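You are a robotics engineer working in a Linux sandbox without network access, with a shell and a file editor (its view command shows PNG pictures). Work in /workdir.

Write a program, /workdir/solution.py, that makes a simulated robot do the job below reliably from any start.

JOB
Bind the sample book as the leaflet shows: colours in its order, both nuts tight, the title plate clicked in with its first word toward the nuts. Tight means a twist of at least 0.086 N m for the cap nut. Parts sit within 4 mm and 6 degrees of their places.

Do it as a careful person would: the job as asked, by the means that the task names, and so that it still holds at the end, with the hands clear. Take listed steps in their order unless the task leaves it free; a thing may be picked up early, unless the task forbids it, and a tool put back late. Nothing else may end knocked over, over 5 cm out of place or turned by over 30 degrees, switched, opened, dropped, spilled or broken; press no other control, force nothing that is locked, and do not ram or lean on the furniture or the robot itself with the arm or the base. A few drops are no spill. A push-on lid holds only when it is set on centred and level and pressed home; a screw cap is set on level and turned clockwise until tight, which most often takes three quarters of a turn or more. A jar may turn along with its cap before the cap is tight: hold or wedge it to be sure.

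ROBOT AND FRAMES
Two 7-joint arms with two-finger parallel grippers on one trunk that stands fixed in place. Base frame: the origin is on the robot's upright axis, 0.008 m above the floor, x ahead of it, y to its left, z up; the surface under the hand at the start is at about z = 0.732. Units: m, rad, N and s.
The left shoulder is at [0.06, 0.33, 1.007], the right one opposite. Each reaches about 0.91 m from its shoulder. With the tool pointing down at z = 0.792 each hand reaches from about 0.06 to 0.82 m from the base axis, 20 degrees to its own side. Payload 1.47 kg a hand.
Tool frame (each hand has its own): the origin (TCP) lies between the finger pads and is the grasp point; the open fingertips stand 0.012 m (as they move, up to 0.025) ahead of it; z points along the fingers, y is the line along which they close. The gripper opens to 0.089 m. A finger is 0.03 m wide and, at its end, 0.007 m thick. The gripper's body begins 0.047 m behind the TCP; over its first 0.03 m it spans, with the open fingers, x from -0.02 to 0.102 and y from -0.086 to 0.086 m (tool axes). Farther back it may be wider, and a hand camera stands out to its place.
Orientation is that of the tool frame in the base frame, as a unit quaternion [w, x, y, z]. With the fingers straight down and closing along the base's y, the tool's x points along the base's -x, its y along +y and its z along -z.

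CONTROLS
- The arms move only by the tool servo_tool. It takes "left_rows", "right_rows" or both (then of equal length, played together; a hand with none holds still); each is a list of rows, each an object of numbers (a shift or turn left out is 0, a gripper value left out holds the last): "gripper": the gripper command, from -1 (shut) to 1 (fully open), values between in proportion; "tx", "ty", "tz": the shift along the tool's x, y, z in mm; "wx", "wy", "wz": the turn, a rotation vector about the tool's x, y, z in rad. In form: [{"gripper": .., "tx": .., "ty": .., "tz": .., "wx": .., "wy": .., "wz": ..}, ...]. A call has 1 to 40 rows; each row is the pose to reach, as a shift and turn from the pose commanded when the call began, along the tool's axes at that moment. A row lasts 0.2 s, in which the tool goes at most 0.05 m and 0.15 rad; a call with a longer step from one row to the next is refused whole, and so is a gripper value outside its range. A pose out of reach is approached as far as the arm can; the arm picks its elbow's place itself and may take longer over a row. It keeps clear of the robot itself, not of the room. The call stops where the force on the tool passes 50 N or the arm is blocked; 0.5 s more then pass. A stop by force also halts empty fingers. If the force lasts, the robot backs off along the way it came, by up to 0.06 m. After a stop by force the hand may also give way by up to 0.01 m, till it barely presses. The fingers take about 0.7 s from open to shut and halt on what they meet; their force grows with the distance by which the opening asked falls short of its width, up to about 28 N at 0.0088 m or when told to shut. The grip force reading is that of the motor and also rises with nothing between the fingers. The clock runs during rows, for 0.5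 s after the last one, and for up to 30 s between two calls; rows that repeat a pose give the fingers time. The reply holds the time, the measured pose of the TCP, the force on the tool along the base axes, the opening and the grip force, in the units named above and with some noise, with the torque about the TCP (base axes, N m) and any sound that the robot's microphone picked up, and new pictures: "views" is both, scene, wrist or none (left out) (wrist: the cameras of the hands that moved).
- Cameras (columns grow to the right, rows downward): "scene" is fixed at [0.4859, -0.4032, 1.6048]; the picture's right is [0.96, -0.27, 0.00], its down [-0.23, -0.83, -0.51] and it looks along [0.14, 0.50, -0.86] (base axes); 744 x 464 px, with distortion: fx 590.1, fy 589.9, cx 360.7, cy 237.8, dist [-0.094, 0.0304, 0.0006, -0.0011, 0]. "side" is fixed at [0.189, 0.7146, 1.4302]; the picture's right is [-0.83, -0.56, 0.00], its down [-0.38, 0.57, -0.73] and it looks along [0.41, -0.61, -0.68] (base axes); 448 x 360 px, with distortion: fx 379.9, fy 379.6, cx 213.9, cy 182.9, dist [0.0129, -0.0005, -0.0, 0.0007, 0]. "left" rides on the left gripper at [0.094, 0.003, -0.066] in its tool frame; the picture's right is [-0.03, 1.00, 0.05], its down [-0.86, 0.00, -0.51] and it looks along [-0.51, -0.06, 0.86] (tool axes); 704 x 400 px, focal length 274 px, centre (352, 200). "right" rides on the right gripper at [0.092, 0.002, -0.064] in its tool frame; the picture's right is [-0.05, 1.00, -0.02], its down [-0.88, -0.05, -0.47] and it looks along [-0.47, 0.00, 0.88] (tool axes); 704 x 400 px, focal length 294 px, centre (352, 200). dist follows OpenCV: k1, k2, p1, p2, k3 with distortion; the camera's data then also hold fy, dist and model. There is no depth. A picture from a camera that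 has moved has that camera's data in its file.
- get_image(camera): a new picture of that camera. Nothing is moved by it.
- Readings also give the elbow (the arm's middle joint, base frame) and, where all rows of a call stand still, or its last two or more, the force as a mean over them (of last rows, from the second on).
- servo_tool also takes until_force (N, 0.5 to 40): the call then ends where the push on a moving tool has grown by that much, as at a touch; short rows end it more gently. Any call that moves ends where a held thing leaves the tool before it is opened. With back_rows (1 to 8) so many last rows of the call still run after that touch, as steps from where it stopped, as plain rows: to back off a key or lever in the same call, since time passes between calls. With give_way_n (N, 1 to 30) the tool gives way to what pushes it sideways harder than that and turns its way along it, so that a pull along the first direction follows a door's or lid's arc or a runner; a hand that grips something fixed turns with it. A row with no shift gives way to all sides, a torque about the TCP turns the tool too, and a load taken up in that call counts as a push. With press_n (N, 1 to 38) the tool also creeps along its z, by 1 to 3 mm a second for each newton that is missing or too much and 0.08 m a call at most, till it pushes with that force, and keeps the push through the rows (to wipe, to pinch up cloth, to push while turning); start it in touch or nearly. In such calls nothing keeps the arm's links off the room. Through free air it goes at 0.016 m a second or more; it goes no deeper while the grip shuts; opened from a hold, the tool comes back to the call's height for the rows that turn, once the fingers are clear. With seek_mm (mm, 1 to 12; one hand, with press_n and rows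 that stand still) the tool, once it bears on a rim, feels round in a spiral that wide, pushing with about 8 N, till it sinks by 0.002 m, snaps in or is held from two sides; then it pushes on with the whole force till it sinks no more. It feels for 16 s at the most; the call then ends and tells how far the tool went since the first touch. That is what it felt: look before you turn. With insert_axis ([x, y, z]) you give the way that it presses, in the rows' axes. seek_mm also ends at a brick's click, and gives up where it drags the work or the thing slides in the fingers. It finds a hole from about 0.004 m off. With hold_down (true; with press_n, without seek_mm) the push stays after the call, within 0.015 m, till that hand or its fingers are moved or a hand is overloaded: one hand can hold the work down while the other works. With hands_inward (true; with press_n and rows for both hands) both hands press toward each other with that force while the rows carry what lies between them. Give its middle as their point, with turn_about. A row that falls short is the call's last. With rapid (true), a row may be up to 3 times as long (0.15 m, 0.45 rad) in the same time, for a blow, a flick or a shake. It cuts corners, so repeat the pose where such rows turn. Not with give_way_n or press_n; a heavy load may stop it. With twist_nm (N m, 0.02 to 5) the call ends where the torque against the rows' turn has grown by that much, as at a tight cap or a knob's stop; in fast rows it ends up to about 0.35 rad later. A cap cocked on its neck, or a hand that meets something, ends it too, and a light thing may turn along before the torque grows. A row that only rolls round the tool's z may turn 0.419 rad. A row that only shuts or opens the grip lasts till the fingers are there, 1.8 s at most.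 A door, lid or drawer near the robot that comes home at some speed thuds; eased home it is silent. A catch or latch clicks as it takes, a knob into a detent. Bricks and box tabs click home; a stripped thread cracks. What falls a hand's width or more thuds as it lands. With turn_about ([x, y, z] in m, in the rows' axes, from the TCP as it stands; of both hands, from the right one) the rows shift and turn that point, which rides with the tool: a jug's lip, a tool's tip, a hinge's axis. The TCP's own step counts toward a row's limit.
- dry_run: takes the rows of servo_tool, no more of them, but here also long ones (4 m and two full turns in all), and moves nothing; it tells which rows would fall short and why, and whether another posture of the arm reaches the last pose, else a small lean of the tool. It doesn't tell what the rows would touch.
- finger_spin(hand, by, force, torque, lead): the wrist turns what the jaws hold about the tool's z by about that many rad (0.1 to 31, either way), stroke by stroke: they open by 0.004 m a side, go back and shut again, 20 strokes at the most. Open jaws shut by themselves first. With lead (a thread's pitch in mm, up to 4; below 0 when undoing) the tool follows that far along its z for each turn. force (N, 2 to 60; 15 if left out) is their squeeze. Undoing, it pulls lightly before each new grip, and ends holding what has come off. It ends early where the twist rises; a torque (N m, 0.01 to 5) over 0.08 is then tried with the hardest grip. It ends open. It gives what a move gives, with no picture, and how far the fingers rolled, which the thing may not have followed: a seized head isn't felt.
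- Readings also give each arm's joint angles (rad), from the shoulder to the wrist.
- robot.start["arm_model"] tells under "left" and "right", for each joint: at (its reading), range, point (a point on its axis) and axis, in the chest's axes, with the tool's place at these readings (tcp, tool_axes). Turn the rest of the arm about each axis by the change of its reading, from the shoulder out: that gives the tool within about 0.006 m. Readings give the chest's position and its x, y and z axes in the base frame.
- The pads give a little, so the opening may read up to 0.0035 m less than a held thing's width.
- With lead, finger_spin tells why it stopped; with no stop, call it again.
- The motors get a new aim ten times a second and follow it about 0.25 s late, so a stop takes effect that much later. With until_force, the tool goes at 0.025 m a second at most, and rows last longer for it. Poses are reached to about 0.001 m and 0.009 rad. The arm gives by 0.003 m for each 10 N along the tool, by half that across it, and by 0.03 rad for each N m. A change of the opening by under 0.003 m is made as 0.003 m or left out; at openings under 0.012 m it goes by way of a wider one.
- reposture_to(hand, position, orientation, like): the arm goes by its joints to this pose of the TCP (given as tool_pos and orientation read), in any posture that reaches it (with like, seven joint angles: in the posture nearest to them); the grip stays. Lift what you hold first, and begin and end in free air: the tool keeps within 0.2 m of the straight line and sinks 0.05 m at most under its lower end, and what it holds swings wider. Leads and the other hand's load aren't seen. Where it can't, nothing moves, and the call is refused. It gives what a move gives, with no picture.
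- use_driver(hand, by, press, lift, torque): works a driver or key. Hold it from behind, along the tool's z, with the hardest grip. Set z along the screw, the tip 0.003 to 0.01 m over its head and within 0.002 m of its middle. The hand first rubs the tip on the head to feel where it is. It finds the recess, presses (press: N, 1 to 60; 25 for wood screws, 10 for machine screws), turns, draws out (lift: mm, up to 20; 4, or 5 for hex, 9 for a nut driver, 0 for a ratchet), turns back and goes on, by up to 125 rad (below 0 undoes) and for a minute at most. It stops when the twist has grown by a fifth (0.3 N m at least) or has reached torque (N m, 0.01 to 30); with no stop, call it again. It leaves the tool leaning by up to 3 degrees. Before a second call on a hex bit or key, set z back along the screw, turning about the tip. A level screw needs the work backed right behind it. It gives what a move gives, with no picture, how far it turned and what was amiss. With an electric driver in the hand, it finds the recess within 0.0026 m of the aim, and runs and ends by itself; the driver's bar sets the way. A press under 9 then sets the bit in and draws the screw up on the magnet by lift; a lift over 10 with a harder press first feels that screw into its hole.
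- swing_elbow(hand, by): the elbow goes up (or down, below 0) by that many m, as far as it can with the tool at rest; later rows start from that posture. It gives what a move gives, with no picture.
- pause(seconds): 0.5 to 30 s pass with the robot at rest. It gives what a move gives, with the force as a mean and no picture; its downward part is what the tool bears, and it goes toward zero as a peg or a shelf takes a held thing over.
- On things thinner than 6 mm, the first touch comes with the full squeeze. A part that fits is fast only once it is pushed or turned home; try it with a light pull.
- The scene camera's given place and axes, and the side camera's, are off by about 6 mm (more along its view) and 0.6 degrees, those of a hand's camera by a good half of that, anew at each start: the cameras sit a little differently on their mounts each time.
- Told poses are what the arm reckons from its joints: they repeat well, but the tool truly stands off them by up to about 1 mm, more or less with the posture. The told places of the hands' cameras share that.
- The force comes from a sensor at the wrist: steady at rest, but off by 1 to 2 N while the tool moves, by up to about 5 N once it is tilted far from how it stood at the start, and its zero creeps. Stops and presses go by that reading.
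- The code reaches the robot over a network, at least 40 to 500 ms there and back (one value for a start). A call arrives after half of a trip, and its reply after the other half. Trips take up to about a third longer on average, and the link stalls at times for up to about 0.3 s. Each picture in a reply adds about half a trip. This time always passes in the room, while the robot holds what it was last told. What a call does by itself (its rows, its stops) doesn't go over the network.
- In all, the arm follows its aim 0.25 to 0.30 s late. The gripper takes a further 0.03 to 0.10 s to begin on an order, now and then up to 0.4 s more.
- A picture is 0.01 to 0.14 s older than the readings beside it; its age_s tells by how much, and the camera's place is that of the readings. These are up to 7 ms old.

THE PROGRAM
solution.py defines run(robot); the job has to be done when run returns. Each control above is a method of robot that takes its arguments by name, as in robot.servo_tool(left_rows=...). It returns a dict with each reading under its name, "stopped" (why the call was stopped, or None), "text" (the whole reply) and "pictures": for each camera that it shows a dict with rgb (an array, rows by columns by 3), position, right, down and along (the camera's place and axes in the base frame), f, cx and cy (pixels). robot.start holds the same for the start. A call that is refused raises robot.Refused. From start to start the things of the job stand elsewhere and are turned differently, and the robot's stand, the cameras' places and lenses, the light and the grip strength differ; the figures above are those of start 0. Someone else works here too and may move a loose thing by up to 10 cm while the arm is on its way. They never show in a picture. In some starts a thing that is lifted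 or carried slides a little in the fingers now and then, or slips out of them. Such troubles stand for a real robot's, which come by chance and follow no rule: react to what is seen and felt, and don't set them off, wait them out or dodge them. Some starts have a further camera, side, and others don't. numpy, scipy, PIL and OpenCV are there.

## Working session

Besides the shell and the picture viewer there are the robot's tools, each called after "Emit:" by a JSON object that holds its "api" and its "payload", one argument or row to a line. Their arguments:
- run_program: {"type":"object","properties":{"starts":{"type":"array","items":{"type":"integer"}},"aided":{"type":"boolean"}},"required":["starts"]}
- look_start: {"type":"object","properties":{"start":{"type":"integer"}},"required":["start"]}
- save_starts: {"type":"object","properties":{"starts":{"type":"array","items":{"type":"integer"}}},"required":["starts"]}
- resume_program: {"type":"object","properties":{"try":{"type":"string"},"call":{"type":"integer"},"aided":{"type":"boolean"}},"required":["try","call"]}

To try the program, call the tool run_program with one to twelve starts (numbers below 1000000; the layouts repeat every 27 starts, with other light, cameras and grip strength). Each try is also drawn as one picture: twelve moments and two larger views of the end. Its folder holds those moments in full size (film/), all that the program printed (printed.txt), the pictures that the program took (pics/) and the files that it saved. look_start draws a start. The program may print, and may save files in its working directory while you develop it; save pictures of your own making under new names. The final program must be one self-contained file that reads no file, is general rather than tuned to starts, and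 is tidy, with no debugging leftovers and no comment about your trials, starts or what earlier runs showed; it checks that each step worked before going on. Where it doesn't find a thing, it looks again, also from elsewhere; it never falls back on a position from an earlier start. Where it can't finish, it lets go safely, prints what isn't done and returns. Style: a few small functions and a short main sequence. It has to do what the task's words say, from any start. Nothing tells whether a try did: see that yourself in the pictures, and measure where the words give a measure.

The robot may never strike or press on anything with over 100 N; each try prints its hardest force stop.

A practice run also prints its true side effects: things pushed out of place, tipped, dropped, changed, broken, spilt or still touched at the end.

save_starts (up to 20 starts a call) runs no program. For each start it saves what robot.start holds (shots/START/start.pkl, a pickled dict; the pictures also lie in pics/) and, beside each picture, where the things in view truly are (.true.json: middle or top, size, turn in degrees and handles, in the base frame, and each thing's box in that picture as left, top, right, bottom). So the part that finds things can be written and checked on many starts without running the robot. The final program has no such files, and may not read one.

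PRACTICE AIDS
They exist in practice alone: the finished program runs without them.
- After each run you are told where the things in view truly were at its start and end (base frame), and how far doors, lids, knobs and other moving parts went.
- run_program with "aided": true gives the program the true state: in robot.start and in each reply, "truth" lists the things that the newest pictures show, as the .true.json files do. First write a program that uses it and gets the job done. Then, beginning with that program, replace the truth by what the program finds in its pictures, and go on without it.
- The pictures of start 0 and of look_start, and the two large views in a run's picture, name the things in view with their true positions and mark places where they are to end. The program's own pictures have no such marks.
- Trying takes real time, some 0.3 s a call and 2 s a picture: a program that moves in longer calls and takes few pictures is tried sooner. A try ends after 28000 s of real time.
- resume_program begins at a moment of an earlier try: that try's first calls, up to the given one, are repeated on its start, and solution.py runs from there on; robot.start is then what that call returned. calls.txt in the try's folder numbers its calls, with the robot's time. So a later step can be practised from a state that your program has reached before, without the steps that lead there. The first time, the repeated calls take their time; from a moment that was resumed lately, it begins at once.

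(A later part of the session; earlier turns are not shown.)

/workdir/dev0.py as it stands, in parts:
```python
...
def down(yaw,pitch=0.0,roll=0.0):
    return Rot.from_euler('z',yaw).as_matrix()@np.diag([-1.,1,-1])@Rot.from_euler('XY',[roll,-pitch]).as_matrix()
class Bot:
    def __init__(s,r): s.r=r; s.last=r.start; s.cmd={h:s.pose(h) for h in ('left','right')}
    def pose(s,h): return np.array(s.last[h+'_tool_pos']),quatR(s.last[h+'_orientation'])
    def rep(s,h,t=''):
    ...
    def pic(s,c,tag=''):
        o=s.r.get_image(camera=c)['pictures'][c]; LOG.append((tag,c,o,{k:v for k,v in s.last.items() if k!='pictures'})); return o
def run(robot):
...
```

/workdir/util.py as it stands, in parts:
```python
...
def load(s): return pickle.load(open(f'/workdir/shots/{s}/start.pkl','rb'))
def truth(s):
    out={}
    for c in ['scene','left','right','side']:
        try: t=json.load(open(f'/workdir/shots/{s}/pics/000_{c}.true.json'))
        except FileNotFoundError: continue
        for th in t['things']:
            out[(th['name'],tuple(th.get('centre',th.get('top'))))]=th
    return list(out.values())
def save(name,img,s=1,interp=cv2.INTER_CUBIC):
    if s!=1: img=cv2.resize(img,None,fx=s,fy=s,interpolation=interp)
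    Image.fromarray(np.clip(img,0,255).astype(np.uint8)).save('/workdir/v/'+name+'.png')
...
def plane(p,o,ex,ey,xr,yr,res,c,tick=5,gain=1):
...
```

View /workdir/v/a.png

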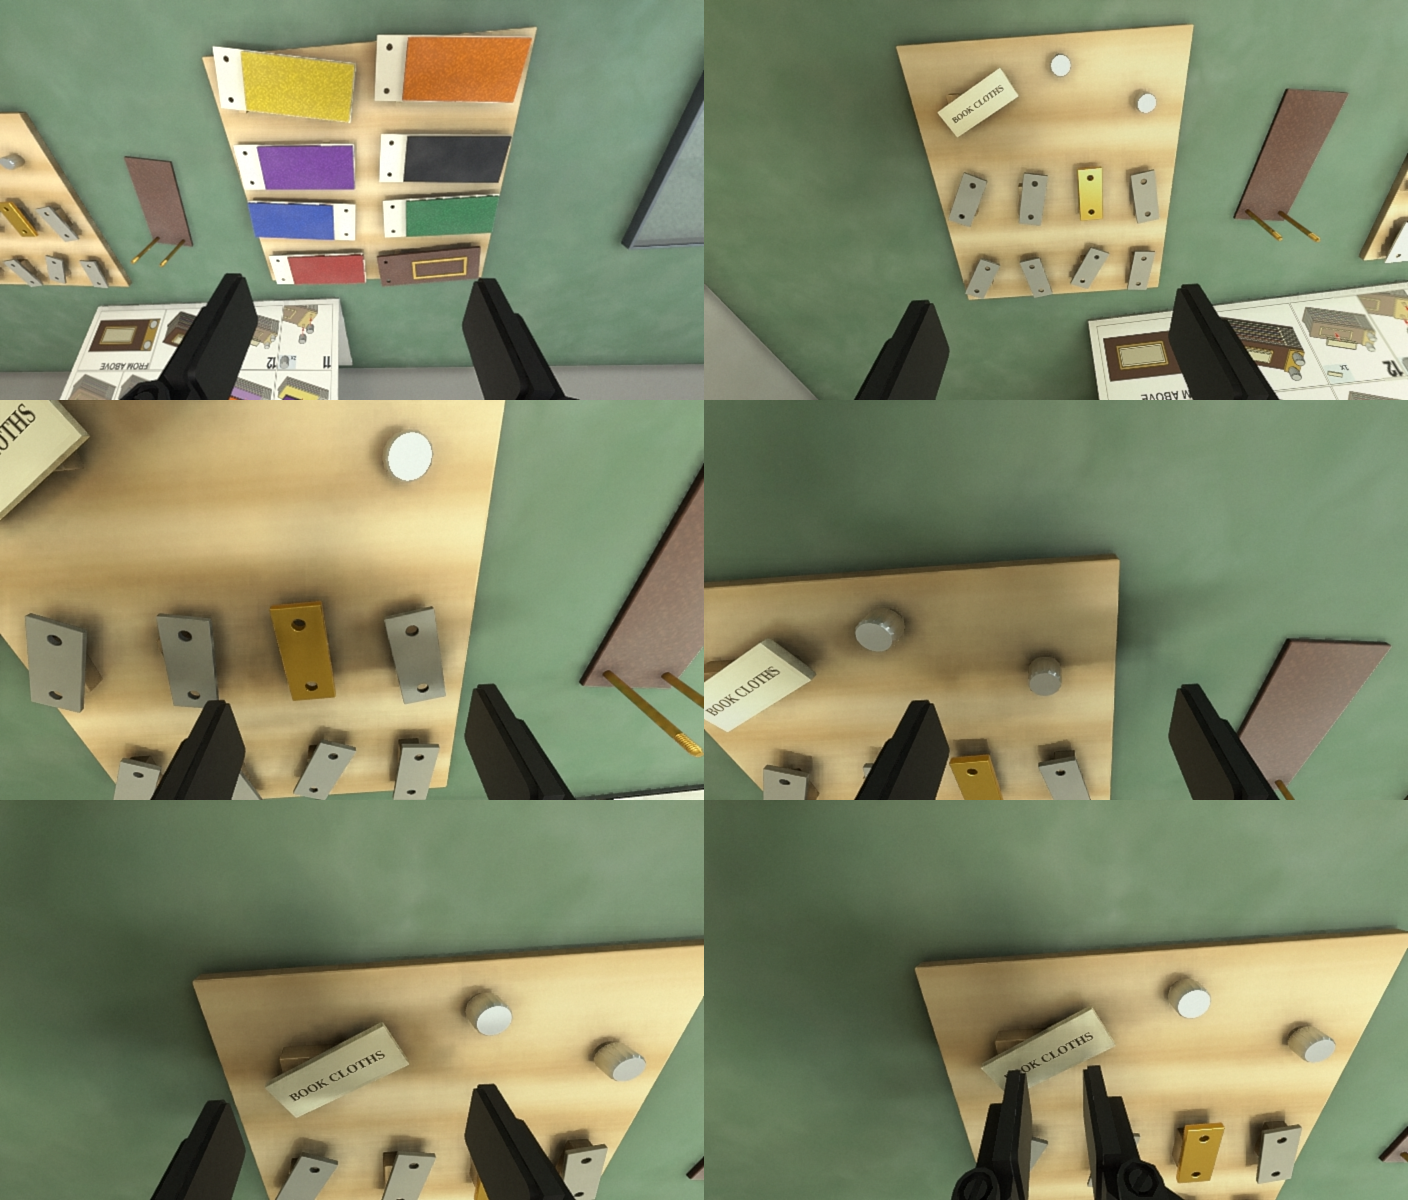

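```bash
mkdir -p /workdir/src && cd /workdir && cat > src/a_core.py <<'E'
"""Binds the sample book: leaves and spacers in the leaflet's order, cover, strip, nuts and title plate.

Poses are 4 x 4 matrices in the base frame. A part's frame lies on its underside, midway between its
holes, with x toward the book's free end. A hand's frame is its tool frame turned over, so that z
points up when the fingers point down, and x points away from the hand's camera.
"""
from dataclasses import dataclass

import cv2
import numpy as np
from numpy.linalg import inv, norm
from scipy.optimize import linear_sum_assignment
from scipy.spatial.transform import Rotation

MM = 0.001
QUARTER = np.pi / 2
TURNED_OVER = np.diag([-1.0, 1.0, -1.0, 1.0])
FULL_OPENING = 0.0888


class Trouble(Exception):
    """A step that did not work."""


# ---------------------------------------------------------------- geometry

def frame(x=0.0, y=0.0, z=0.0, yaw=0.0, pitch=0.0, roll=0.0):
    (cy, cp, cr), (sy, sp, sr) = np.cos([yaw, pitch, roll]), np.sin([yaw, pitch, roll])
    return np.array([[cy * cp, cy * sp * sr - sy * cr, cy * sp * cr + sy * sr, x],
                     [sy * cp, sy * sp * sr + cy * cr, sy * sp * cr - cy * sr, y],
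                     [-sp, cp * sr, cp * cr, z],
                     [0.0, 0.0, 0.0, 1.0]])


def coordinates(pose):
    return np.r_[pose[:3, 3], Rotation.from_matrix(pose[:3, :3]).as_euler("ZYX")]


def apply(pose, points):
    return np.asarray(points) @ pose[:3, :3].T + pose[:3, 3]


def raised(pose, height):
    return frame(z=height) @ pose


def wrapped(angle):
    return (angle + np.pi) % (2 * np.pi) - np.pi


def fingertip(opening):
    """How far the fingertips stand beyond the tool's centre at this opening."""
    return np.sqrt(0.055 ** 2 - (opening / 2 - 0.009) ** 2) - 0.030

E
cat > src/b_view.py <<'E'

# ---------------------------------------------------------------- pictures

class View:
    """One picture of a hand's camera."""

    def __init__(self, picture, arm):
        self.arm, self.hand, self.opening = arm, arm.pose, arm.opening
        self.told = frame(*picture["position"])
        self.told[:3, :3] = Rotation.from_matrix(np.c_[picture["right"], picture["down"], picture["along"]]).as_matrix()
        self.focal, self.middle = picture["f"], np.array([picture["cx"], picture["cy"]]) - 0.5
        self.rgb = cv2.GaussianBlur(np.asarray(picture["rgb"], np.float32) / 255, (0, 0), 0.6)
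        self.lab = cv2.cvtColor(self.rgb, cv2.COLOR_RGB2Lab)

    @property
    def pose(self):
        return self.told @ self.arm.camera_error

    def pixels(self, points, nudge=np.eye(4)):
        local = apply(inv(self.pose @ nudge), points)
        return self.focal * local[..., :2] / np.maximum(local[..., 2:], MM) + self.middle

    def point(self, pixels, height):
        """Where the rays through these pixels meet a level plane."""
        flat = (np.asarray(pixels, float) - self.middle) / self.focal
        rays = flat @ self.pose[:3, :2].T + self.pose[:3, 2]
        return self.pose[:3, 3] + rays * (height - self.pose[2, 3]) / rays[..., 2:]

    def shows(self, points):
        """Which points lie within the picture and not behind the fingers."""
        seen = (np.abs(self.pixels(points) - self.middle) < self.middle - 3).all(-1)
        eye = apply(inv(self.hand), self.pose[:3, 3])
        rays = apply(inv(self.hand), points) - eye
        for x in (-0.016, 0.0, 0.016):
            share = (x - eye[0]) / np.maximum(rays[..., 0], 1e-6)
            out = np.abs(eye[1] + share * rays[..., 1]) - self.opening / 2
            up = eye[2] + share * rays[..., 2] + fingertip(self.opening)
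            seen &= ~((share < 1) & (up > -0.003) & (out > -0.001) & (out < 0.010 + 0.5 * up))
        return seen


def sample(image, pixels):
    return cv2.remap(image, np.float32(pixels), None, cv2.INTER_LINEAR, borderMode=cv2.BORDER_REPLICATE)


def grid(pose, xs, ys):
    x, y = np.meshgrid(xs, ys)
    return apply(pose, np.dstack([x, y, 0 * x]))

E
cat > src/d_arm.py <<'E'

# ---------------------------------------------------------------- arms

class Arm:
    """One arm with its gripper and camera."""

    def __init__(self, robot, side):
        self.robot, self.side, self.reply = robot, side, robot.start
        self.sign = 1 if side == "left" else -1
        self.shoulder = np.array([0.06, 0.33 * self.sign])
        self.camera_error = np.eye(4)
        self.aim = self.pose

    @property
    def pose(self):
        tool = frame(*self.reply[self.side + "_tool_pos"])
        tool[:3, :3] = Rotation.from_quat(np.roll(self.reply[self.side + "_orientation"], -1)).as_matrix()
        return tool @ TURNED_OVER

    @property
    def opening(self):
        return self.reply[self.side + "_width"]

    def look(self):
        return View(self.robot.get_image(camera=self.side)["pictures"][self.side], self)

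    def wrist(self, pose):
        """About how far the wrist is turned from its middle at this pose."""
        x, y = self.shoulder - pose[:2, 3]
        return wrapped(coordinates(pose)[3] - np.arctan2(y, x))

    def way(self, start, goal, step):
        """Poses from start to goal that turn the way round which the wrist allows."""
        a, b = coordinates(start), coordinates(goal)
        turn = self.wrist(goal) - self.wrist(start)
        b[3] = a[3] + turn + wrapped(b[3] - a[3] - turn)
        count = int(max(norm((b - a)[:3]) / step, np.abs(b - a)[3:].sum() / 0.145)) + 1
        return [frame(*c) for c in np.linspace(a, b, count + 1)[1:]]

    def servo(self, poses, opening=None, **options):
        """Plays the poses as rows; tells whether they ran without a stop."""
        for first in range(0, len(poses), 40):
            chunk, rows = poses[first:first + 40], []
            for pose in chunk:
                step = TURNED_OVER @ inv(self.aim) @ pose @ TURNED_OVER
                values = np.r_[step[:3, 3] / MM, Rotation.from_matrix(step[:3, :3]).as_rotvec()]
                rows.append(dict(zip(("tx", "ty", "tz", "wx", "wy", "wz"), values.tolist())))
            if opening is not None:
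                rows[0]["gripper"] = float(np.clip(2 * opening / FULL_OPENING - 1, -1, 1))
            self.reply = self.robot.servo_tool(**{self.side + "_rows": rows}, **options)
            if self.reply["stopped"]:
                self.aim = self.pose
                return False
            self.aim = chunk[-1]
        return True

    def move(self, *goals, opening=None):
        """Goes through free air by way of the goals."""
        poses = [self.aim]
        for goal in goals:
            poses += self.way(poses[-1], goal, 0.04)
        ran = self.servo(poses[1:] + poses[-1:] * 2, opening)
        miss = coordinates(inv(goals[-1]) @ self.pose)
        if not ran or norm(miss[:3]) > 0.005 or norm(miss[3:]) > 0.04:
            self.aim = self.pose
            raise Trouble(f"the {self.side} arm fell short ({self.reply['stopped'] or 'out of reach'})")

    def feel(self, goal, force, step=0.002):
        """Goes toward the goal till it touches; tells how far short of it the hand stays."""
        self.servo(self.way(self.aim, goal, step), until_force=force)
        return norm(self.pose[:3, 3] - goal[:3, 3])

    def set_fingers(self, opening):
        self.servo([self.aim] * 2, opening)

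    def reposture(self, pose, like):
        turn = np.roll(Rotation.from_matrix((pose @ TURNED_OVER)[:3, :3]).as_quat(), 1)
        self.reply = self.robot.reposture_to(hand=self.side, position=pose[:3, 3].tolist(),
                                             orientation=turn.tolist(), like=like)
        self.aim = pose

E
cat > devtail.py <<'E'

import pickle, traceback
class Rec:
    def __init__(s,r): s._r=r; s.start=r.start; s.Refused=r.Refused; s.log=[('start',{},s.slim(r.start))]
    def slim(s,o): return {k:({c:{a:b for a,b in p.items() if a!='rgb'} for c,p in v.items()} if k=='pictures' else v) for k,v in o.items()}
    def __getattr__(s,n):
        def f(**k):
            try: o=getattr(s._r,n)(**k)
            except s._r.Refused as e: s.log.append((n,k,{'refused':str(e)})); raise
            s.log.append((n,k,s.slim(o))); return o
        return f
_run=run
def run(robot):
    r=Rec(robot)
    try: _run(r)
    except Exception: print(traceback.format_exc()[-600:])
    finally: pickle.dump(r.log,open('log.pkl','wb'))
E
cat > t1.py <<'E'
def err(a,t=''):
    print(t,np.round(coordinates(inv(a.aim)@a.pose)*1000,1).tolist(),a.reply[a.side+'_elbow'][1],a.reply['time_s'],file=F)
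def run(robot):
    global F; F=open('dbg.txt','w')
    L,R=Arm(robot,'left'),Arm(robot,'right')
    W=[0.2,0,0,2.0,0,1.2,-1.5]
    R.reposture(frame(0.58,-0.27,0.97,-QUARTER),W); err(R)
    L.reposture(frame(0.66,0.08,1.06,0,-0.75),[0.5,0.3,-0.2,1.8,0,0.5,-2.6]); L.set_fingers(0.004); L.look(); err(L)
    L.reposture(frame(0.60,0.40,0.97,QUARTER),W); err(L)
    for y in (0.40,0.29,0.18,0.07,-0.04):
        if y==0.07: R.move(frame(0.60,-0.33,0.92,-QUARTER),opening=0.004); err(R)
        L.move(frame(0.60,y,0.96,QUARTER),opening=FULL_OPENING); err(L); L.look()
    L.move(frame(0.55,0.35,0.92,5.3)); err(L,'big')
    L.move(frame(0.55,0.35,0.92,QUARTER)); err(L,'big')
    for y in (-0.27,-0.18,-0.09,0.0):
        R.move(frame(0.60,y,0.92,-QUARTER),opening=FULL_OPENING); err(R); R.look()
    F.close()
E
cat src/a_core.py src/b_view.py src/d_arm.py t1.py devtail.py > solution.py; python -c "
from solution import *
from dev0 import down
print(np.round((frame(0,0,0,0.3,-0.75)@TURNED_OVER)[:3,:3]-down(0.3,0.75),3))"
```

```text
[[-0.  0.  0.]
 [-0.  0. -0.]
 [ 0.  0. -0.]]
```

Emit:
{"api": "run_program", "payload": {
  "starts": [0,1]
}}

```text
start 0: the program ran to its end; ended at 44 s after 26 calls; force stops 0; side effects: none; picture: runs/008_start0/film.png
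truly, at the start (base frame, m): back cover middle [0.636, 0.095, 0.758], turned 173.0 degrees; green sample leaf middle [0.637, 0.437, 0.751], turned 95.0 degrees; spacer middle [0.655, -0.039, 0.751], turned 101.0 degrees; red sample leaf middle [0.724, 0.29, 0.751], turned 94.0 degrees; spacer middle [0.742, -0.204, 0.751], turned -119.0 degrees; blue sample leaf middle [0.646, 0.278, 0.751], turned -92.0 degrees; spacer middle [0.651, -0.142, 0.751], turned -101.0 degrees; yellow sample leaf middle [0.495, 0.279, 0.751], turned 83.0 degrees; spacer middle [0.647, -0.201, 0.751], turned -117.0 degrees; purple sample leaf middle [0.576, 0.279, 0.751], turned 91.0 degrees; spacer middle [0.743, -0.036, 0.751], turned 85.0 degrees; orange sample leaf middle [0.484, 0.423, 0.751], turned 88.0 degrees; spacer middle [0.736, -0.09, 0.751], turned 65.0 degrees; black sample leaf middle [0.567, 0.43, 0.751], turned 90.0 degrees; spacer middle [0.745, -0.146, 0.751], turned -78.0 degrees; front cover middle [0.716, 0.434, 0.751], turned 99.0 degrees
truly, at the end (base frame, m): back cover middle [0.636, 0.095, 0.758], turned 173.0 degrees; green sample leaf middle [0.637, 0.437, 0.751], turned 95.0 degrees; spacer middle [0.655, -0.039, 0.751], turned 101.0 degrees; red sample leaf middle [0.724, 0.29, 0.751], turned 94.0 degrees; spacer middle [0.742, -0.204, 0.751], turned -119.0 degrees; blue sample leaf middle [0.646, 0.278, 0.751], turned -92.0 degrees; spacer middle [0.651, -0.142, 0.751], turned -101.0 degrees; yellow sample leaf middle [0.495, 0.279, 0.751], turned 83.0 degrees; spacer middle [0.647, -0.201, 0.751], turned -117.0 degrees; purple sample leaf middle [0.576, 0.279, 0.751], turned 91.0 degrees; spacer middle [0.743, -0.036, 0.751], turned 85.0 degrees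; orange sample leaf middle [0.484, 0.423, 0.751], turned 88.0 degrees; spacer middle [0.736, -0.09, 0.751], turned 65.0 degrees; black sample leaf middle [0.567, 0.43, 0.751], turned 90.0 degrees; spacer middle [0.745, -0.146, 0.751], turned -78.0 degrees; front cover middle [0.716, 0.434, 0.751], turned 99.0 degrees

start 1: the program ran to its end; ended at 36 s after 26 calls; force stops 0; side effects: none; picture: runs/008_start1/film.png
truly, at the start (base frame, m): back cover middle [0.58, 0.079, 0.767], turned 142.0 degrees; green sample leaf middle [0.684, 0.254, 0.761], turned 75.0 degrees; spacer middle [0.701, -0.055, 0.76], turned -81.0 degrees; red sample leaf middle [0.548, 0.443, 0.761], turned 61.0 degrees; spacer middle [0.699, -0.103, 0.76], turned -100.0 degrees; blue sample leaf middle [0.708, 0.418, 0.761], turned -93.0 degrees; spacer middle [0.696, -0.147, 0.76], turned -101.0 degrees; yellow sample leaf middle [0.603, 0.263, 0.761], turned -112.0 degrees; spacer middle [0.681, -0.202, 0.76], turned -107.0 degrees; purple sample leaf middle [0.625, 0.429, 0.761], turned 70.0 degrees; spacer middle [0.785, -0.061, 0.76], turned -96.0 degrees; orange sample leaf middle [0.781, 0.409, 0.761], turned -98.0 degrees; spacer middle [0.781, -0.106, 0.76], turned -65.0 degrees; black sample leaf middle [0.53, 0.273, 0.761], turned 62.0 degrees; spacer middle [0.771, -0.156, 0.76], turned 95.0 degrees; front cover middle [0.766, 0.248, 0.761], turned -106.0 degrees
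truly, at the end (base frame, m): back cover middle [0.58, 0.079, 0.767], turned 142.0 degrees; green sample leaf middle [0.684, 0.254, 0.761], turned 75.0 degrees; spacer middle [0.701, -0.055, 0.76], turned -81.0 degrees; red sample leaf middle [0.548, 0.443, 0.761], turned 61.0 degrees; spacer middle [0.699, -0.103, 0.76], turned -100.0 degrees; blue sample leaf middle [0.708, 0.418, 0.761], turned -93.0 degrees; spacer middle [0.696, -0.147, 0.76], turned -101.0 degrees; yellow sample leaf middle [0.603, 0.263, 0.761], turned -112.0 degrees; spacer middle [0.681, -0.202, 0.76], turned -107.0 degrees; purple sample leaf middle [0.625, 0.429, 0.761], turned 70.0 degrees; spacer middle [0.785, -0.061, 0.76], turned -96.0 degrees; orange sample leaf middle [0.781, 0.409, 0.761], turned -98.0 degrees; spacer middle [0.781, -0.106, 0.76], turned -65.0 degrees; black sample leaf middle [0.53, 0.273, 0.761], turned 62.0 degrees; spacer middle [0.771, -0.156, 0.76], turned 95.0 degrees; front cover middle [0.766, 0.248, 0.761], turned -106.0 degrees
```

```bash
cd /workdir && paste runs/008_start0/dbg.txt runs/008_start1/dbg.txt; ls runs/008_start0 runs/008_start0/pics | tr '\n' ' '
```

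```text
 [-0.2, 0.2, -0.6, -5.7, -0.0, -2.8] -0.32 2.1	 [0.5, 0.3, -0.6, -0.0, 2.8, 0.0] -0.3201 2.1
 [0.3, -0.4, -0.3, 2.6, -1.7, -1.1] 0.275 5.9	 [0.6, -0.1, 0.0, 4.5, -1.7, -0.4] 0.2762 5.5
 [0.7, 0.5, -0.1, 0.0, 4.2, 1.4] 0.3371 8.5	 [-0.1, 0.5, -0.1, 0.0, 4.2, 1.4] 0.337 7.3
 [0.3, -0.3, 0.1, 0.0, 2.8, 5.7] 0.337 9.9	 [-0.2, -0.2, 0.3, 1.4, 2.8, 0.0] 0.3369 8.6
 [-0.5, 0.5, -0.2, 0.0, 2.8, 5.7] 0.3159 12.4	 [0.0, 0.0, 0.2, 0.0, 2.8, 0.0] 0.3169 10.3
 [-0.1, 0.1, 0.0, 0.0, 2.8, 5.7] 0.2929 14.8	 [0.0, -0.2, -0.3, 1.4, 2.8, 0.0] 0.2931 12.0
 [0.3, 0.4, 0.1, -2.8, -1.4, -1.4] -0.3291 17.1	 [-0.3, 0.3, -0.2, 2.8, 0.0, -2.8] -0.33 13.8
 [-0.6, 0.2, 0.1, 0.0, 0.0, -2.8] 0.2591 18.9	 [0.0, 0.3, -0.3, 1.4, 2.8, 0.0] 0.2599 15.4
 [0.1, 0.4, -0.2, 0.0, 0.0, -2.8] 0.2079 21.4	 [0.1, 0.2, 0.2, 1.4, 2.8, 0.0] 0.2092 17.1
big [0.0, -0.1, -0.1, 2.2, -1.8, 0.9] 0.3168 28.4	big [-0.7, 0.1, 0.0, 0.4, -1.8, 0.9] 0.3169 23.4
big [0.0, -0.3, 0.2, 0.0, -2.8, -5.7] 0.3272 34.8	big [0.1, -0.2, 0.0, -2.8, -2.8, 0.0] 0.3241 29.6
 [-0.2, 0.0, 0.0, 2.8, 0.0, -2.8] -0.317 36.5	 [0.0, -0.2, -0.3, 2.8, 1.4, -4.2] -0.318 31.0
 [-0.6, -0.2, 0.3, 2.8, 0.0, -2.8] -0.2971 38.9	 [0.0, -0.2, -0.3, 2.8, 1.4, -4.2] -0.297 32.8
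 [-0.3, 0.2, 0.3, 2.8, 0.0, -2.8] -0.27 41.4	 [0.0, 0.1, -0.2, 2.8, 1.4, -4.2] -0.271 34.5
 [-0.3, -0.3, 0.3, 2.8, 0.0, -2.8] -0.234 43.7	 [0.0, 0.0, -0.2, 2.8, 0.0, -2.8] -0.2342 36.2
runs/008_start0: calls.txt dbg.txt film film.png log.pkl pics printed.txt solution.py  runs/008_start0/pics: 000_left.json 000_left.png 000_right.json 000_right.png 000_scene.json 000_scene.png 000_side.json 000_side.png 005_left.json 005_left.png 008_left.json 008_left.png 011_left.json 011_left.png 013_left.json 013_left.png 017_left.json 017_left.png 019_left.json 019_left.png 025_right.json 025_right.png 027_right.json 027_right.png 030_right.json 030_right.png 032_right.json 032_right.png 
```

Emit:
{"api": "run_program", "payload": {
  "starts": [2,8,10,12,14,17,24,25]
}}

```text
start 2: the program ran to its end; ended at 39 s after 26 calls; force stops 0; side effects: none; picture: runs/009_start2/film.png
truly, at the start (base frame, m): back cover middle [0.567, 0.151, 0.76], turned 98.0 degrees; green sample leaf middle [0.577, 0.502, 0.753], turned 89.0 degrees; spacer middle [0.668, 0.023, 0.752], turned 89.0 degrees; red sample leaf middle [0.515, 0.348, 0.753], turned 97.0 degrees; spacer middle [0.663, -0.038, 0.752], turned 96.0 degrees; blue sample leaf middle [0.75, 0.373, 0.753], turned 97.0 degrees; spacer middle [0.659, -0.088, 0.752], turned 75.0 degrees; yellow sample leaf middle [0.503, 0.498, 0.753], turned 80.0 degrees; spacer middle [0.737, -0.143, 0.752], turned -85.0 degrees; purple sample leaf middle [0.592, 0.359, 0.753], turned -83.0 degrees; spacer middle [0.756, 0.01, 0.752], turned -107.0 degrees; orange sample leaf middle [0.65, 0.509, 0.753], turned -96.0 degrees; spacer middle [0.753, -0.038, 0.752], turned -91.0 degrees; black sample leaf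 middle [0.729, 0.521, 0.753], turned 91.0 degrees; spacer middle [0.745, -0.084, 0.752], turned -76.0 degrees; front cover middle [0.667, 0.365, 0.753], turned 97.0 degrees
truly, at the end (base frame, m): back cover middle [0.567, 0.151, 0.76], turned 98.0 degrees; green sample leaf middle [0.577, 0.502, 0.753], turned 89.0 degrees; spacer middle [0.668, 0.023, 0.752], turned 89.0 degrees; red sample leaf middle [0.515, 0.348, 0.753], turned 97.0 degrees; spacer middle [0.663, -0.038, 0.752], turned 96.0 degrees; blue sample leaf middle [0.75, 0.373, 0.753], turned 97.0 degrees; spacer middle [0.659, -0.088, 0.752], turned 75.0 degrees; yellow sample leaf middle [0.503, 0.498, 0.753], turned 80.0 degrees; spacer middle [0.737, -0.143, 0.752], turned -85.0 degrees; purple sample leaf middle [0.592, 0.359, 0.753], turned -83.0 degrees; spacer middle [0.756, 0.01, 0.752], turned -107.0 degrees; orange sample leaf middle [0.65, 0.509, 0.753], turned -96.0 degrees; spacer middle [0.753, -0.038, 0.752], turned -91.0 degrees; black sample leaf middle [0.729, 0.521, 0.753], turned 91.0 degrees; spacer middle [0.745, -0.084, 0.752], turned -76.0 degrees; front cover middle [0.667, 0.365, 0.753], turned 97.0 degrees

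start 8: the program ran to its end; ended at 39 s after 26 calls; force stops 0; side effects: none; picture: runs/009_start8/film.png
truly, at the start (base frame, m): back cover middle [0.647, 0.144, 0.76], turned -49.0 degrees; green sample leaf middle [0.57, 0.317, 0.755], turned 83.0 degrees; spacer middle [0.743, -0.206, 0.753], turned -129.0 degrees; red sample leaf middle [0.649, 0.304, 0.755], turned 82.0 degrees; spacer middle [0.697, -0.026, 0.753], turned -112.0 degrees; blue sample leaf middle [0.725, 0.289, 0.755], turned 77.0 degrees; spacer middle [0.67, -0.138, 0.753], turned 52.0 degrees; yellow sample leaf middle [0.814, 0.276, 0.755], turned 85.0 degrees; spacer middle [0.66, -0.192, 0.753], turned -109.0 degrees; purple sample leaf middle [0.669, 0.461, 0.755], turned 76.0 degrees; spacer middle [0.785, -0.045, 0.753], turned 50.0 degrees; orange sample leaf middle [0.755, 0.449, 0.755], turned 78.0 degrees; spacer middle [0.687, -0.085, 0.753], turned 45.0 degrees; black sample leaf middle [0.832, 0.436, 0.755], turned 75.0 degrees; spacer middle [0.758, -0.152, 0.753], turned -70.0 degrees; front cover middle [0.588, 0.477, 0.755], turned -103.0 degrees
truly, at the end (base frame, m): back cover middle [0.647, 0.144, 0.76], turned -49.0 degrees; green sample leaf middle [0.57, 0.317, 0.755], turned 83.0 degrees; spacer middle [0.743, -0.206, 0.753], turned -129.0 degrees; red sample leaf middle [0.649, 0.304, 0.755], turned 82.0 degrees; spacer middle [0.697, -0.026, 0.753], turned -112.0 degrees; blue sample leaf middle [0.725, 0.289, 0.755], turned 77.0 degrees; spacer middle [0.67, -0.138, 0.753], turned 52.0 degrees; yellow sample leaf middle [0.814, 0.276, 0.755], turned 85.0 degrees; spacer middle [0.66, -0.192, 0.753], turned -109.0 degrees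; purple sample leaf middle [0.669, 0.461, 0.755], turned 76.0 degrees; spacer middle [0.785, -0.045, 0.753], turned 50.0 degrees; orange sample leaf middle [0.755, 0.449, 0.755], turned 78.0 degrees; spacer middle [0.687, -0.085, 0.753], turned 45.0 degrees; black sample leaf middle [0.832, 0.436, 0.755], turned 75.0 degrees; spacer middle [0.758, -0.152, 0.753], turned -70.0 degrees; front cover middle [0.588, 0.477, 0.755], turned -103.0 degrees

start 10: the program ran to its end; ended at 41 s after 26 calls; force stops 0; side effects: none; picture: runs/009_start10/film.png
truly, at the start (base frame, m): back cover middle [0.636, -0.015, 0.773], turned 141.0 degrees; green sample leaf middle [0.558, 0.207, 0.765], turned 66.0 degrees; spacer middle [0.616, -0.162, 0.764], turned 113.0 degrees; red sample leaf middle [0.75, 0.321, 0.765], turned 73.0 degrees; spacer middle [0.739, -0.299, 0.764], turned 111.0 degrees; blue sample leaf middle [0.825, 0.291, 0.765], turned 83.0 degrees; spacer middle [0.639, -0.258, 0.764], turned 77.0 degrees; yellow sample leaf middle [0.631, 0.178, 0.765], turned 77.0 degrees; spacer middle [0.647, -0.31, 0.764], turned -85.0 degrees; purple sample leaf middle [0.704, 0.164, 0.765], turned 84.0 degrees; spacer middle [0.71, -0.145, 0.764], turned -118.0 degrees; orange sample leaf middle [0.783, 0.138, 0.765], turned 71.0 degrees; spacer middle [0.714, -0.199, 0.764], turned -73.0 degrees; black sample leaf middle [0.674, 0.338, 0.765], turned -104.0 degrees; spacer middle [0.722, -0.248, 0.764], turned -46.0 degrees; front cover middle [0.599, 0.354, 0.765], turned 67.0 degrees
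truly, at the end (base frame, m): back cover middle [0.636, -0.015, 0.773], turned 141.0 degrees; green sample leaf middle [0.558, 0.207, 0.765], turned 66.0 degrees; spacer middle [0.616, -0.162, 0.764], turned 113.0 degrees; red sample leaf middle [0.75, 0.321, 0.765], turned 73.0 degrees; spacer middle [0.739, -0.299, 0.764], turned 111.0 degrees; blue sample leaf middle [0.825, 0.291, 0.765], turned 83.0 degrees; spacer middle [0.639, -0.258, 0.764], turned 77.0 degrees; yellow sample leaf middle [0.631, 0.178, 0.765], turned 77.0 degrees; spacer middle [0.647, -0.31, 0.764], turned -85.0 degrees; purple sample leaf middle [0.704, 0.164, 0.765], turned 84.0 degrees; spacer middle [0.71, -0.145, 0.764], turned -118.0 degrees; orange sample leaf middle [0.783, 0.138, 0.765], turned 71.0 degrees; spacer middle [0.714, -0.199, 0.764], turned -73.0 degrees; black sample leaf middle [0.674, 0.338, 0.765], turned -104.0 degrees; spacer middle [0.722, -0.248, 0.764], turned -46.0 degrees; front cover middle [0.599, 0.354, 0.765], turned 67.0 degrees

start 12: the program ran to its end; ended at 40 s after 26 calls; force stops 0; side effects: none; picture: runs/009_start12/film.png
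truly, at the start (base frame, m): back cover middle [0.575, 0.051, 0.762], turned -36.0 degrees; green sample leaf middle [0.652, 0.232, 0.756], turned 79.0 degrees; spacer middle [0.648, -0.118, 0.755], turned 96.0 degrees; red sample leaf middle [0.624, 0.407, 0.756], turned 66.0 degrees; spacer middle [0.639, -0.161, 0.755], turned -93.0 degrees; blue sample leaf middle [0.58, 0.254, 0.756], turned 83.0 degrees; spacer middle [0.629, -0.218, 0.755], turned 70.0 degrees; yellow sample leaf middle [0.723, 0.208, 0.756], turned 74.0 degrees; spacer middle [0.613, -0.265, 0.755], turned -91.0 degrees; purple sample leaf middle [0.848, 0.326, 0.756], turned 60.0 degrees; spacer middle [0.731, -0.134, 0.755], turned -117.0 degrees; orange sample leaf middle [0.801, 0.182, 0.756], turned 60.0 degrees; spacer middle [0.721, -0.188, 0.755], turned -105.0 degrees; black sample leaf middle [0.698, 0.38, 0.756], turned -111.0 degrees; spacer middle [0.712, -0.23, 0.755], turned 101.0 degrees; front cover middle [0.773, 0.352, 0.757], turned -112.0 degrees
truly, at the end (base frame, m): back cover middle [0.575, 0.051, 0.762], turned -36.0 degrees; green sample leaf middle [0.652, 0.232, 0.756], turned 79.0 degrees; spacer middle [0.648, -0.118, 0.755], turned 96.0 degrees; red sample leaf middle [0.624, 0.407, 0.756], turned 66.0 degrees; spacer middle [0.639, -0.161, 0.755], turned -93.0 degrees; blue sample leaf middle [0.58, 0.254, 0.756], turned 83.0 degrees; spacer middle [0.629, -0.218, 0.755], turned 70.0 degrees; yellow sample leaf middle [0.723, 0.208, 0.756], turned 74.0 degrees; spacer middle [0.613, -0.265, 0.755], turned -91.0 degrees; purple sample leaf middle [0.848, 0.326, 0.756], turned 60.0 degrees; spacer middle [0.731, -0.134, 0.755], turned -117.0 degrees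; orange sample leaf middle [0.801, 0.182, 0.756], turned 60.0 degrees; spacer middle [0.721, -0.188, 0.755], turned -105.0 degrees; black sample leaf middle [0.698, 0.38, 0.756], turned -111.0 degrees; spacer middle [0.712, -0.23, 0.755], turned 101.0 degrees; front cover middle [0.773, 0.352, 0.757], turned -112.0 degrees

start 14: the program ran to its end; ended at 39 s after 26 calls; force stops 0; side effects: none; picture: runs/009_start14/film.png
truly, at the start (base frame, m): back cover middle [0.664, -0.025, 0.765], turned 9.0 degrees; green sample leaf middle [0.666, 0.166, 0.758], turned 80.0 degrees; spacer middle [0.736, -0.325, 0.758], turned -78.0 degrees; red sample leaf middle [0.766, 0.316, 0.758], turned 85.0 degrees; spacer middle [0.669, -0.208, 0.758], turned -115.0 degrees; blue sample leaf middle [0.837, 0.3, 0.758], turned 78.0 degrees; spacer middle [0.66, -0.266, 0.758], turned 66.0 degrees; yellow sample leaf middle [0.737, 0.156, 0.758], turned 85.0 degrees; spacer middle [0.648, -0.312, 0.758], turned 92.0 degrees; purple sample leaf middle [0.69, 0.325, 0.758], turned 80.0 degrees; spacer middle [0.767, -0.178, 0.758], turned -115.0 degrees; orange sample leaf middle [0.595, 0.181, 0.758], turned 73.0 degrees; spacer middle [0.757, -0.229, 0.758], turned 66.0 degrees; black sample leaf middle [0.624, 0.332, 0.758], turned 79.0 degrees; spacer middle [0.744, -0.28, 0.758], turned -73.0 degrees; front cover middle [0.809, 0.142, 0.759], turned -93.0 degrees
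truly, at the end (base frame, m): back cover middle [0.664, -0.025, 0.765], turned 9.0 degrees; green sample leaf middle [0.666, 0.166, 0.758], turned 80.0 degrees; spacer middle [0.736, -0.325, 0.758], turned -78.0 degrees; red sample leaf middle [0.766, 0.316, 0.758], turned 85.0 degrees; spacer middle [0.669, -0.208, 0.758], turned -115.0 degrees; blue sample leaf middle [0.837, 0.3, 0.758], turned 78.0 degrees; spacer middle [0.66, -0.266, 0.758], turned 66.0 degrees; yellow sample leaf middle [0.737, 0.156, 0.758], turned 85.0 degrees; spacer middle [0.648, -0.312, 0.758], turned 92.0 degrees; purple sample leaf middle [0.69, 0.325, 0.758], turned 80.0 degrees; spacer middle [0.767, -0.178, 0.758], turned -115.0 degrees; orange sample leaf middle [0.595, 0.181, 0.758], turned 73.0 degrees; spacer middle [0.757, -0.229, 0.758], turned 66.0 degrees; black sample leaf middle [0.624, 0.332, 0.758], turned 79.0 degrees; spacer middle [0.744, -0.28, 0.758], turned -73.0 degrees; front cover middle [0.809, 0.142, 0.759], turned -93.0 degrees

start 17: the program ran to its end; ended at 46 s after 26 calls; force stops 0; side effects: none; picture: runs/009_start17/film.png
truly, at the start (base frame, m): back cover middle [0.662, 0.057, 0.759], turned -3.0 degrees; green sample leaf middle [0.834, 0.423, 0.753], turned 88.0 degrees; spacer middle [0.751, -0.239, 0.752], turned 84.0 degrees; red sample leaf middle [0.651, 0.275, 0.753], turned 83.0 degrees; spacer middle [0.681, -0.117, 0.752], turned 114.0 degrees; blue sample leaf middle [0.815, 0.26, 0.753], turned 87.0 degrees; spacer middle [0.673, -0.176, 0.752], turned 55.0 degrees; yellow sample leaf middle [0.59, 0.445, 0.753], turned 85.0 degrees; spacer middle [0.662, -0.227, 0.752], turned 57.0 degrees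; purple sample leaf middle [0.576, 0.289, 0.753], turned -109.0 degrees; spacer middle [0.771, -0.084, 0.752], turned -84.0 degrees; orange sample leaf middle [0.752, 0.425, 0.753], turned -88.0 degrees; spacer middle [0.763, -0.131, 0.752], turned 97.0 degrees; black sample leaf middle [0.675, 0.436, 0.753], turned -95.0 degrees; spacer middle [0.755, -0.187, 0.752], turned -112.0 degrees; front cover middle [0.732, 0.271, 0.753], turned -87.0 degrees
truly, at the end (base frame, m): back cover middle [0.662, 0.057, 0.759], turned -3.0 degrees; green sample leaf middle [0.834, 0.423, 0.753], turned 88.0 degrees; spacer middle [0.751, -0.239, 0.752], turned 84.0 degrees; red sample leaf middle [0.651, 0.275, 0.753], turned 83.0 degrees; spacer middle [0.681, -0.117, 0.752], turned 114.0 degrees; blue sample leaf middle [0.815, 0.26, 0.753], turned 87.0 degrees; spacer middle [0.673, -0.176, 0.752], turned 55.0 degrees; yellow sample leaf middle [0.59, 0.445, 0.753], turned 85.0 degrees; spacer middle [0.662, -0.227, 0.752], turned 57.0 degrees; purple sample leaf middle [0.576, 0.289, 0.753], turned -109.0 degrees; spacer middle [0.771, -0.084, 0.752], turned -84.0 degrees; orange sample leaf middle [0.752, 0.425, 0.753], turned -88.0 degrees; spacer middle [0.763, -0.131, 0.752], turned 97.0 degrees; black sample leaf middle [0.675, 0.436, 0.753], turned -95.0 degrees; spacer middle [0.755, -0.187, 0.752], turned -112.0 degrees; front cover middle [0.732, 0.271, 0.753], turned -87.0 degrees

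start 24: the program ran to its end; ended at 35 s after 26 calls; force stops 0; side effects: none; picture: runs/009_start24/film.png
truly, at the start (base frame, m): back cover middle [0.576, 0.136, 0.777], turned 155.0 degrees; green sample leaf middle [0.579, 0.452, 0.77], turned 71.0 degrees; spacer middle [0.631, -0.046, 0.767], turned -118.0 degrees; red sample leaf middle [0.716, 0.281, 0.77], turned 92.0 degrees; spacer middle [0.632, -0.1, 0.767], turned 98.0 degrees; blue sample leaf middle [0.476, 0.315, 0.77], turned 78.0 degrees; spacer middle [0.635, -0.158, 0.767], turned -105.0 degrees; yellow sample leaf middle [0.639, 0.296, 0.77], turned -97.0 degrees; spacer middle [0.635, -0.21, 0.767], turned 72.0 degrees; purple sample leaf middle [0.563, 0.306, 0.77], turned 80.0 degrees; spacer middle [0.714, -0.052, 0.767], turned 70.0 degrees; orange sample leaf middle [0.504, 0.464, 0.77], turned 62.0 degrees; spacer middle [0.721, -0.1, 0.767], turned -113.0 degrees; black sample leaf middle [0.737, 0.434, 0.77], turned -95.0 degrees; spacer middle [0.719, -0.156, 0.767], turned 68.0 degrees; front cover middle [0.66, 0.442, 0.77], turned 81.0 degrees
truly, at the end (base frame, m): back cover middle [0.576, 0.136, 0.777], turned 155.0 degrees; green sample leaf middle [0.579, 0.452, 0.77], turned 71.0 degrees; spacer middle [0.631, -0.046, 0.767], turned -118.0 degrees; red sample leaf middle [0.716, 0.281, 0.77], turned 92.0 degrees; spacer middle [0.632, -0.1, 0.767], turned 98.0 degrees; blue sample leaf middle [0.476, 0.315, 0.77], turned 78.0 degrees; spacer middle [0.635, -0.158, 0.767], turned -105.0 degrees; yellow sample leaf middle [0.639, 0.296, 0.77], turned -97.0 degrees; spacer middle [0.635, -0.21, 0.767], turned 72.0 degrees; purple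 sample leaf middle [0.563, 0.306, 0.77], turned 80.0 degrees; spacer middle [0.714, -0.052, 0.767], turned 70.0 degrees; orange sample leaf middle [0.504, 0.464, 0.77], turned 62.0 degrees; spacer middle [0.721, -0.1, 0.767], turned -113.0 degrees; black sample leaf middle [0.737, 0.434, 0.77], turned -95.0 degrees; spacer middle [0.719, -0.156, 0.767], turned 68.0 degrees; front cover middle [0.66, 0.442, 0.77], turned 81.0 degrees

start 25: the program ran to its end; ended at 41 s after 26 calls; force stops 0; side effects: none; picture: runs/009_start25/film.png
truly, at the start (base frame, m): back cover middle [0.672, 0.038, 0.769], turned 166.0 degrees; green sample leaf middle [0.723, 0.264, 0.764], turned 68.0 degrees; spacer middle [0.675, -0.072, 0.761], turned -76.0 degrees; red sample leaf middle [0.852, 0.385, 0.764], turned -94.0 degrees; spacer middle [0.666, -0.127, 0.761], turned 86.0 degrees; blue sample leaf middle [0.689, 0.429, 0.764], turned -89.0 degrees; spacer middle [0.73, -0.247, 0.761], turned -108.0 degrees; yellow sample leaf middle [0.572, 0.309, 0.764], turned 68.0 degrees; spacer middle [0.751, -0.082, 0.761], turned -91.0 degrees; purple sample leaf middle [0.776, 0.406, 0.764], turned 84.0 degrees; spacer middle [0.744, -0.19, 0.761], turned 104.0 degrees; orange sample leaf middle [0.649, 0.284, 0.764], turned 71.0 degrees; spacer middle [0.743, -0.141, 0.761], turned 83.0 degrees; black sample leaf middle [0.798, 0.235, 0.764], turned 81.0 degrees; spacer middle [0.662, -0.176, 0.761], turned -131.0 degrees; front cover middle [0.62, 0.454, 0.764], turned 89.0 degrees
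truly, at the end (base frame, m): back cover middle [0.672, 0.038, 0.769], turned 166.0 degrees; green sample leaf middle [0.723, 0.264, 0.764], turned 68.0 degrees; spacer middle [0.675, -0.072, 0.761], turned -76.0 degrees; red sample leaf middle [0.852, 0.385, 0.764], turned -94.0 degrees; spacer middle [0.666, -0.127, 0.761], turned 86.0 degrees; blue sample leaf middle [0.689, 0.429, 0.764], turned -89.0 degrees; spacer middle [0.73, -0.247, 0.761], turned -108.0 degrees; yellow sample leaf middle [0.572, 0.309, 0.764], turned 68.0 degrees; spacer middle [0.751, -0.082, 0.761], turned -91.0 degrees; purple sample leaf middle [0.776, 0.406, 0.764], turned 84.0 degrees; spacer middle [0.744, -0.19, 0.761], turned 104.0 degrees; orange sample leaf middle [0.649, 0.284, 0.764], turned 71.0 degrees; spacer middle [0.743, -0.141, 0.761], turned 83.0 degrees; black sample leaf middle [0.798, 0.235, 0.764], turned 81.0 degrees; spacer middle [0.662, -0.176, 0.761], turned -131.0 degrees; front cover middle [0.62, 0.454, 0.764], turned 89.0 degrees
```

```bash
cd /workdir && cat > off.py <<'E'
# offline helpers
import glob, pickle, types, numpy as np, cv2, sys, time
from PIL import Image
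import util
from util import save, grid as tile, truth
def module(*extra):
    src=''.join(open(f).read() for f in sorted(glob.glob('/workdir/src/*.py'))+list(extra))
    open('/tmp/sol.py','w').write(src); sys.path.insert(0,'/tmp'); import sol; return sol
def folder(run,start): return glob.glob(f'/workdir/runs/{run:03d}_start{start}')[0] if run is not None else sorted(glob.glob(f'/workdir/runs/*_start{start}'))[-1]
def log(d):
    L=pickle.load(open(d+'/log.pkl','rb'))
    files=sorted([f for f in glob.glob(d+'/pics/*.png') if int(f.split('/')[-1].split('_')[0])>0],key=lambda f:int(f.split('/')[-1].split('_')[0])); k=0
    for n,a,o in L[1:]:
        for c,p in o.get('pictures',{}).items():
            assert c in files[k]; p['file']=files[k]; k+=1
    return L
def views(S,d,which=None):
    L=log(d); r=types.SimpleNamespace(start=L[0][2]); arms={s:S.Arm(r,s) for s in ('left','right')}; out=[]
    for n,a,o in L[1:]:
        if 'left_tool_pos' in o:
            for A in arms.values(): A.reply=o
        for c,p in o.get('pictures',{}).items():
            out.append(S.View(dict(p,rgb=np.array(Image.open(p['file']).convert('RGB'))),arms[c]) if which is None or len(out) in which else None)
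    return out
def img(v): return (v.rgb*255).astype(np.uint8)
SURV=[(8,0),(8,1)]+[(9,s) for s in (2,8,10,12,14,17,24,25)]
def facts(s):
    b=[t for t in truth(s%27) if t['name']=='back cover'][0]; return b['foot_top_z'][0],b['size'][0]/0.127
E
python -c "
from off import *
S=module(); ims=[]
for r,s in SURV:
    V=views(S,folder(r,s)); z,k=facts(s)
    P=S.grid(S.frame(0.6,-0.17,z+0.018,-np.pi/2),np.arange(-.22,.22,0.0008),np.arange(0.05,-0.14,-0.0008))
    im=np.zeros(P.shape)
    for v in V[:5:-1]:
        m=v.shows(P); im[m]=S.sample(v.rgb,v.pixels(P))[m]*255
    ims.append(im)
save('a',tile(ims,3))
save('b',tile([img(views(S,folder(r,s),[0])[0]) for r,s in SURV],3),0.8)
"
```

```text
(no output)
```

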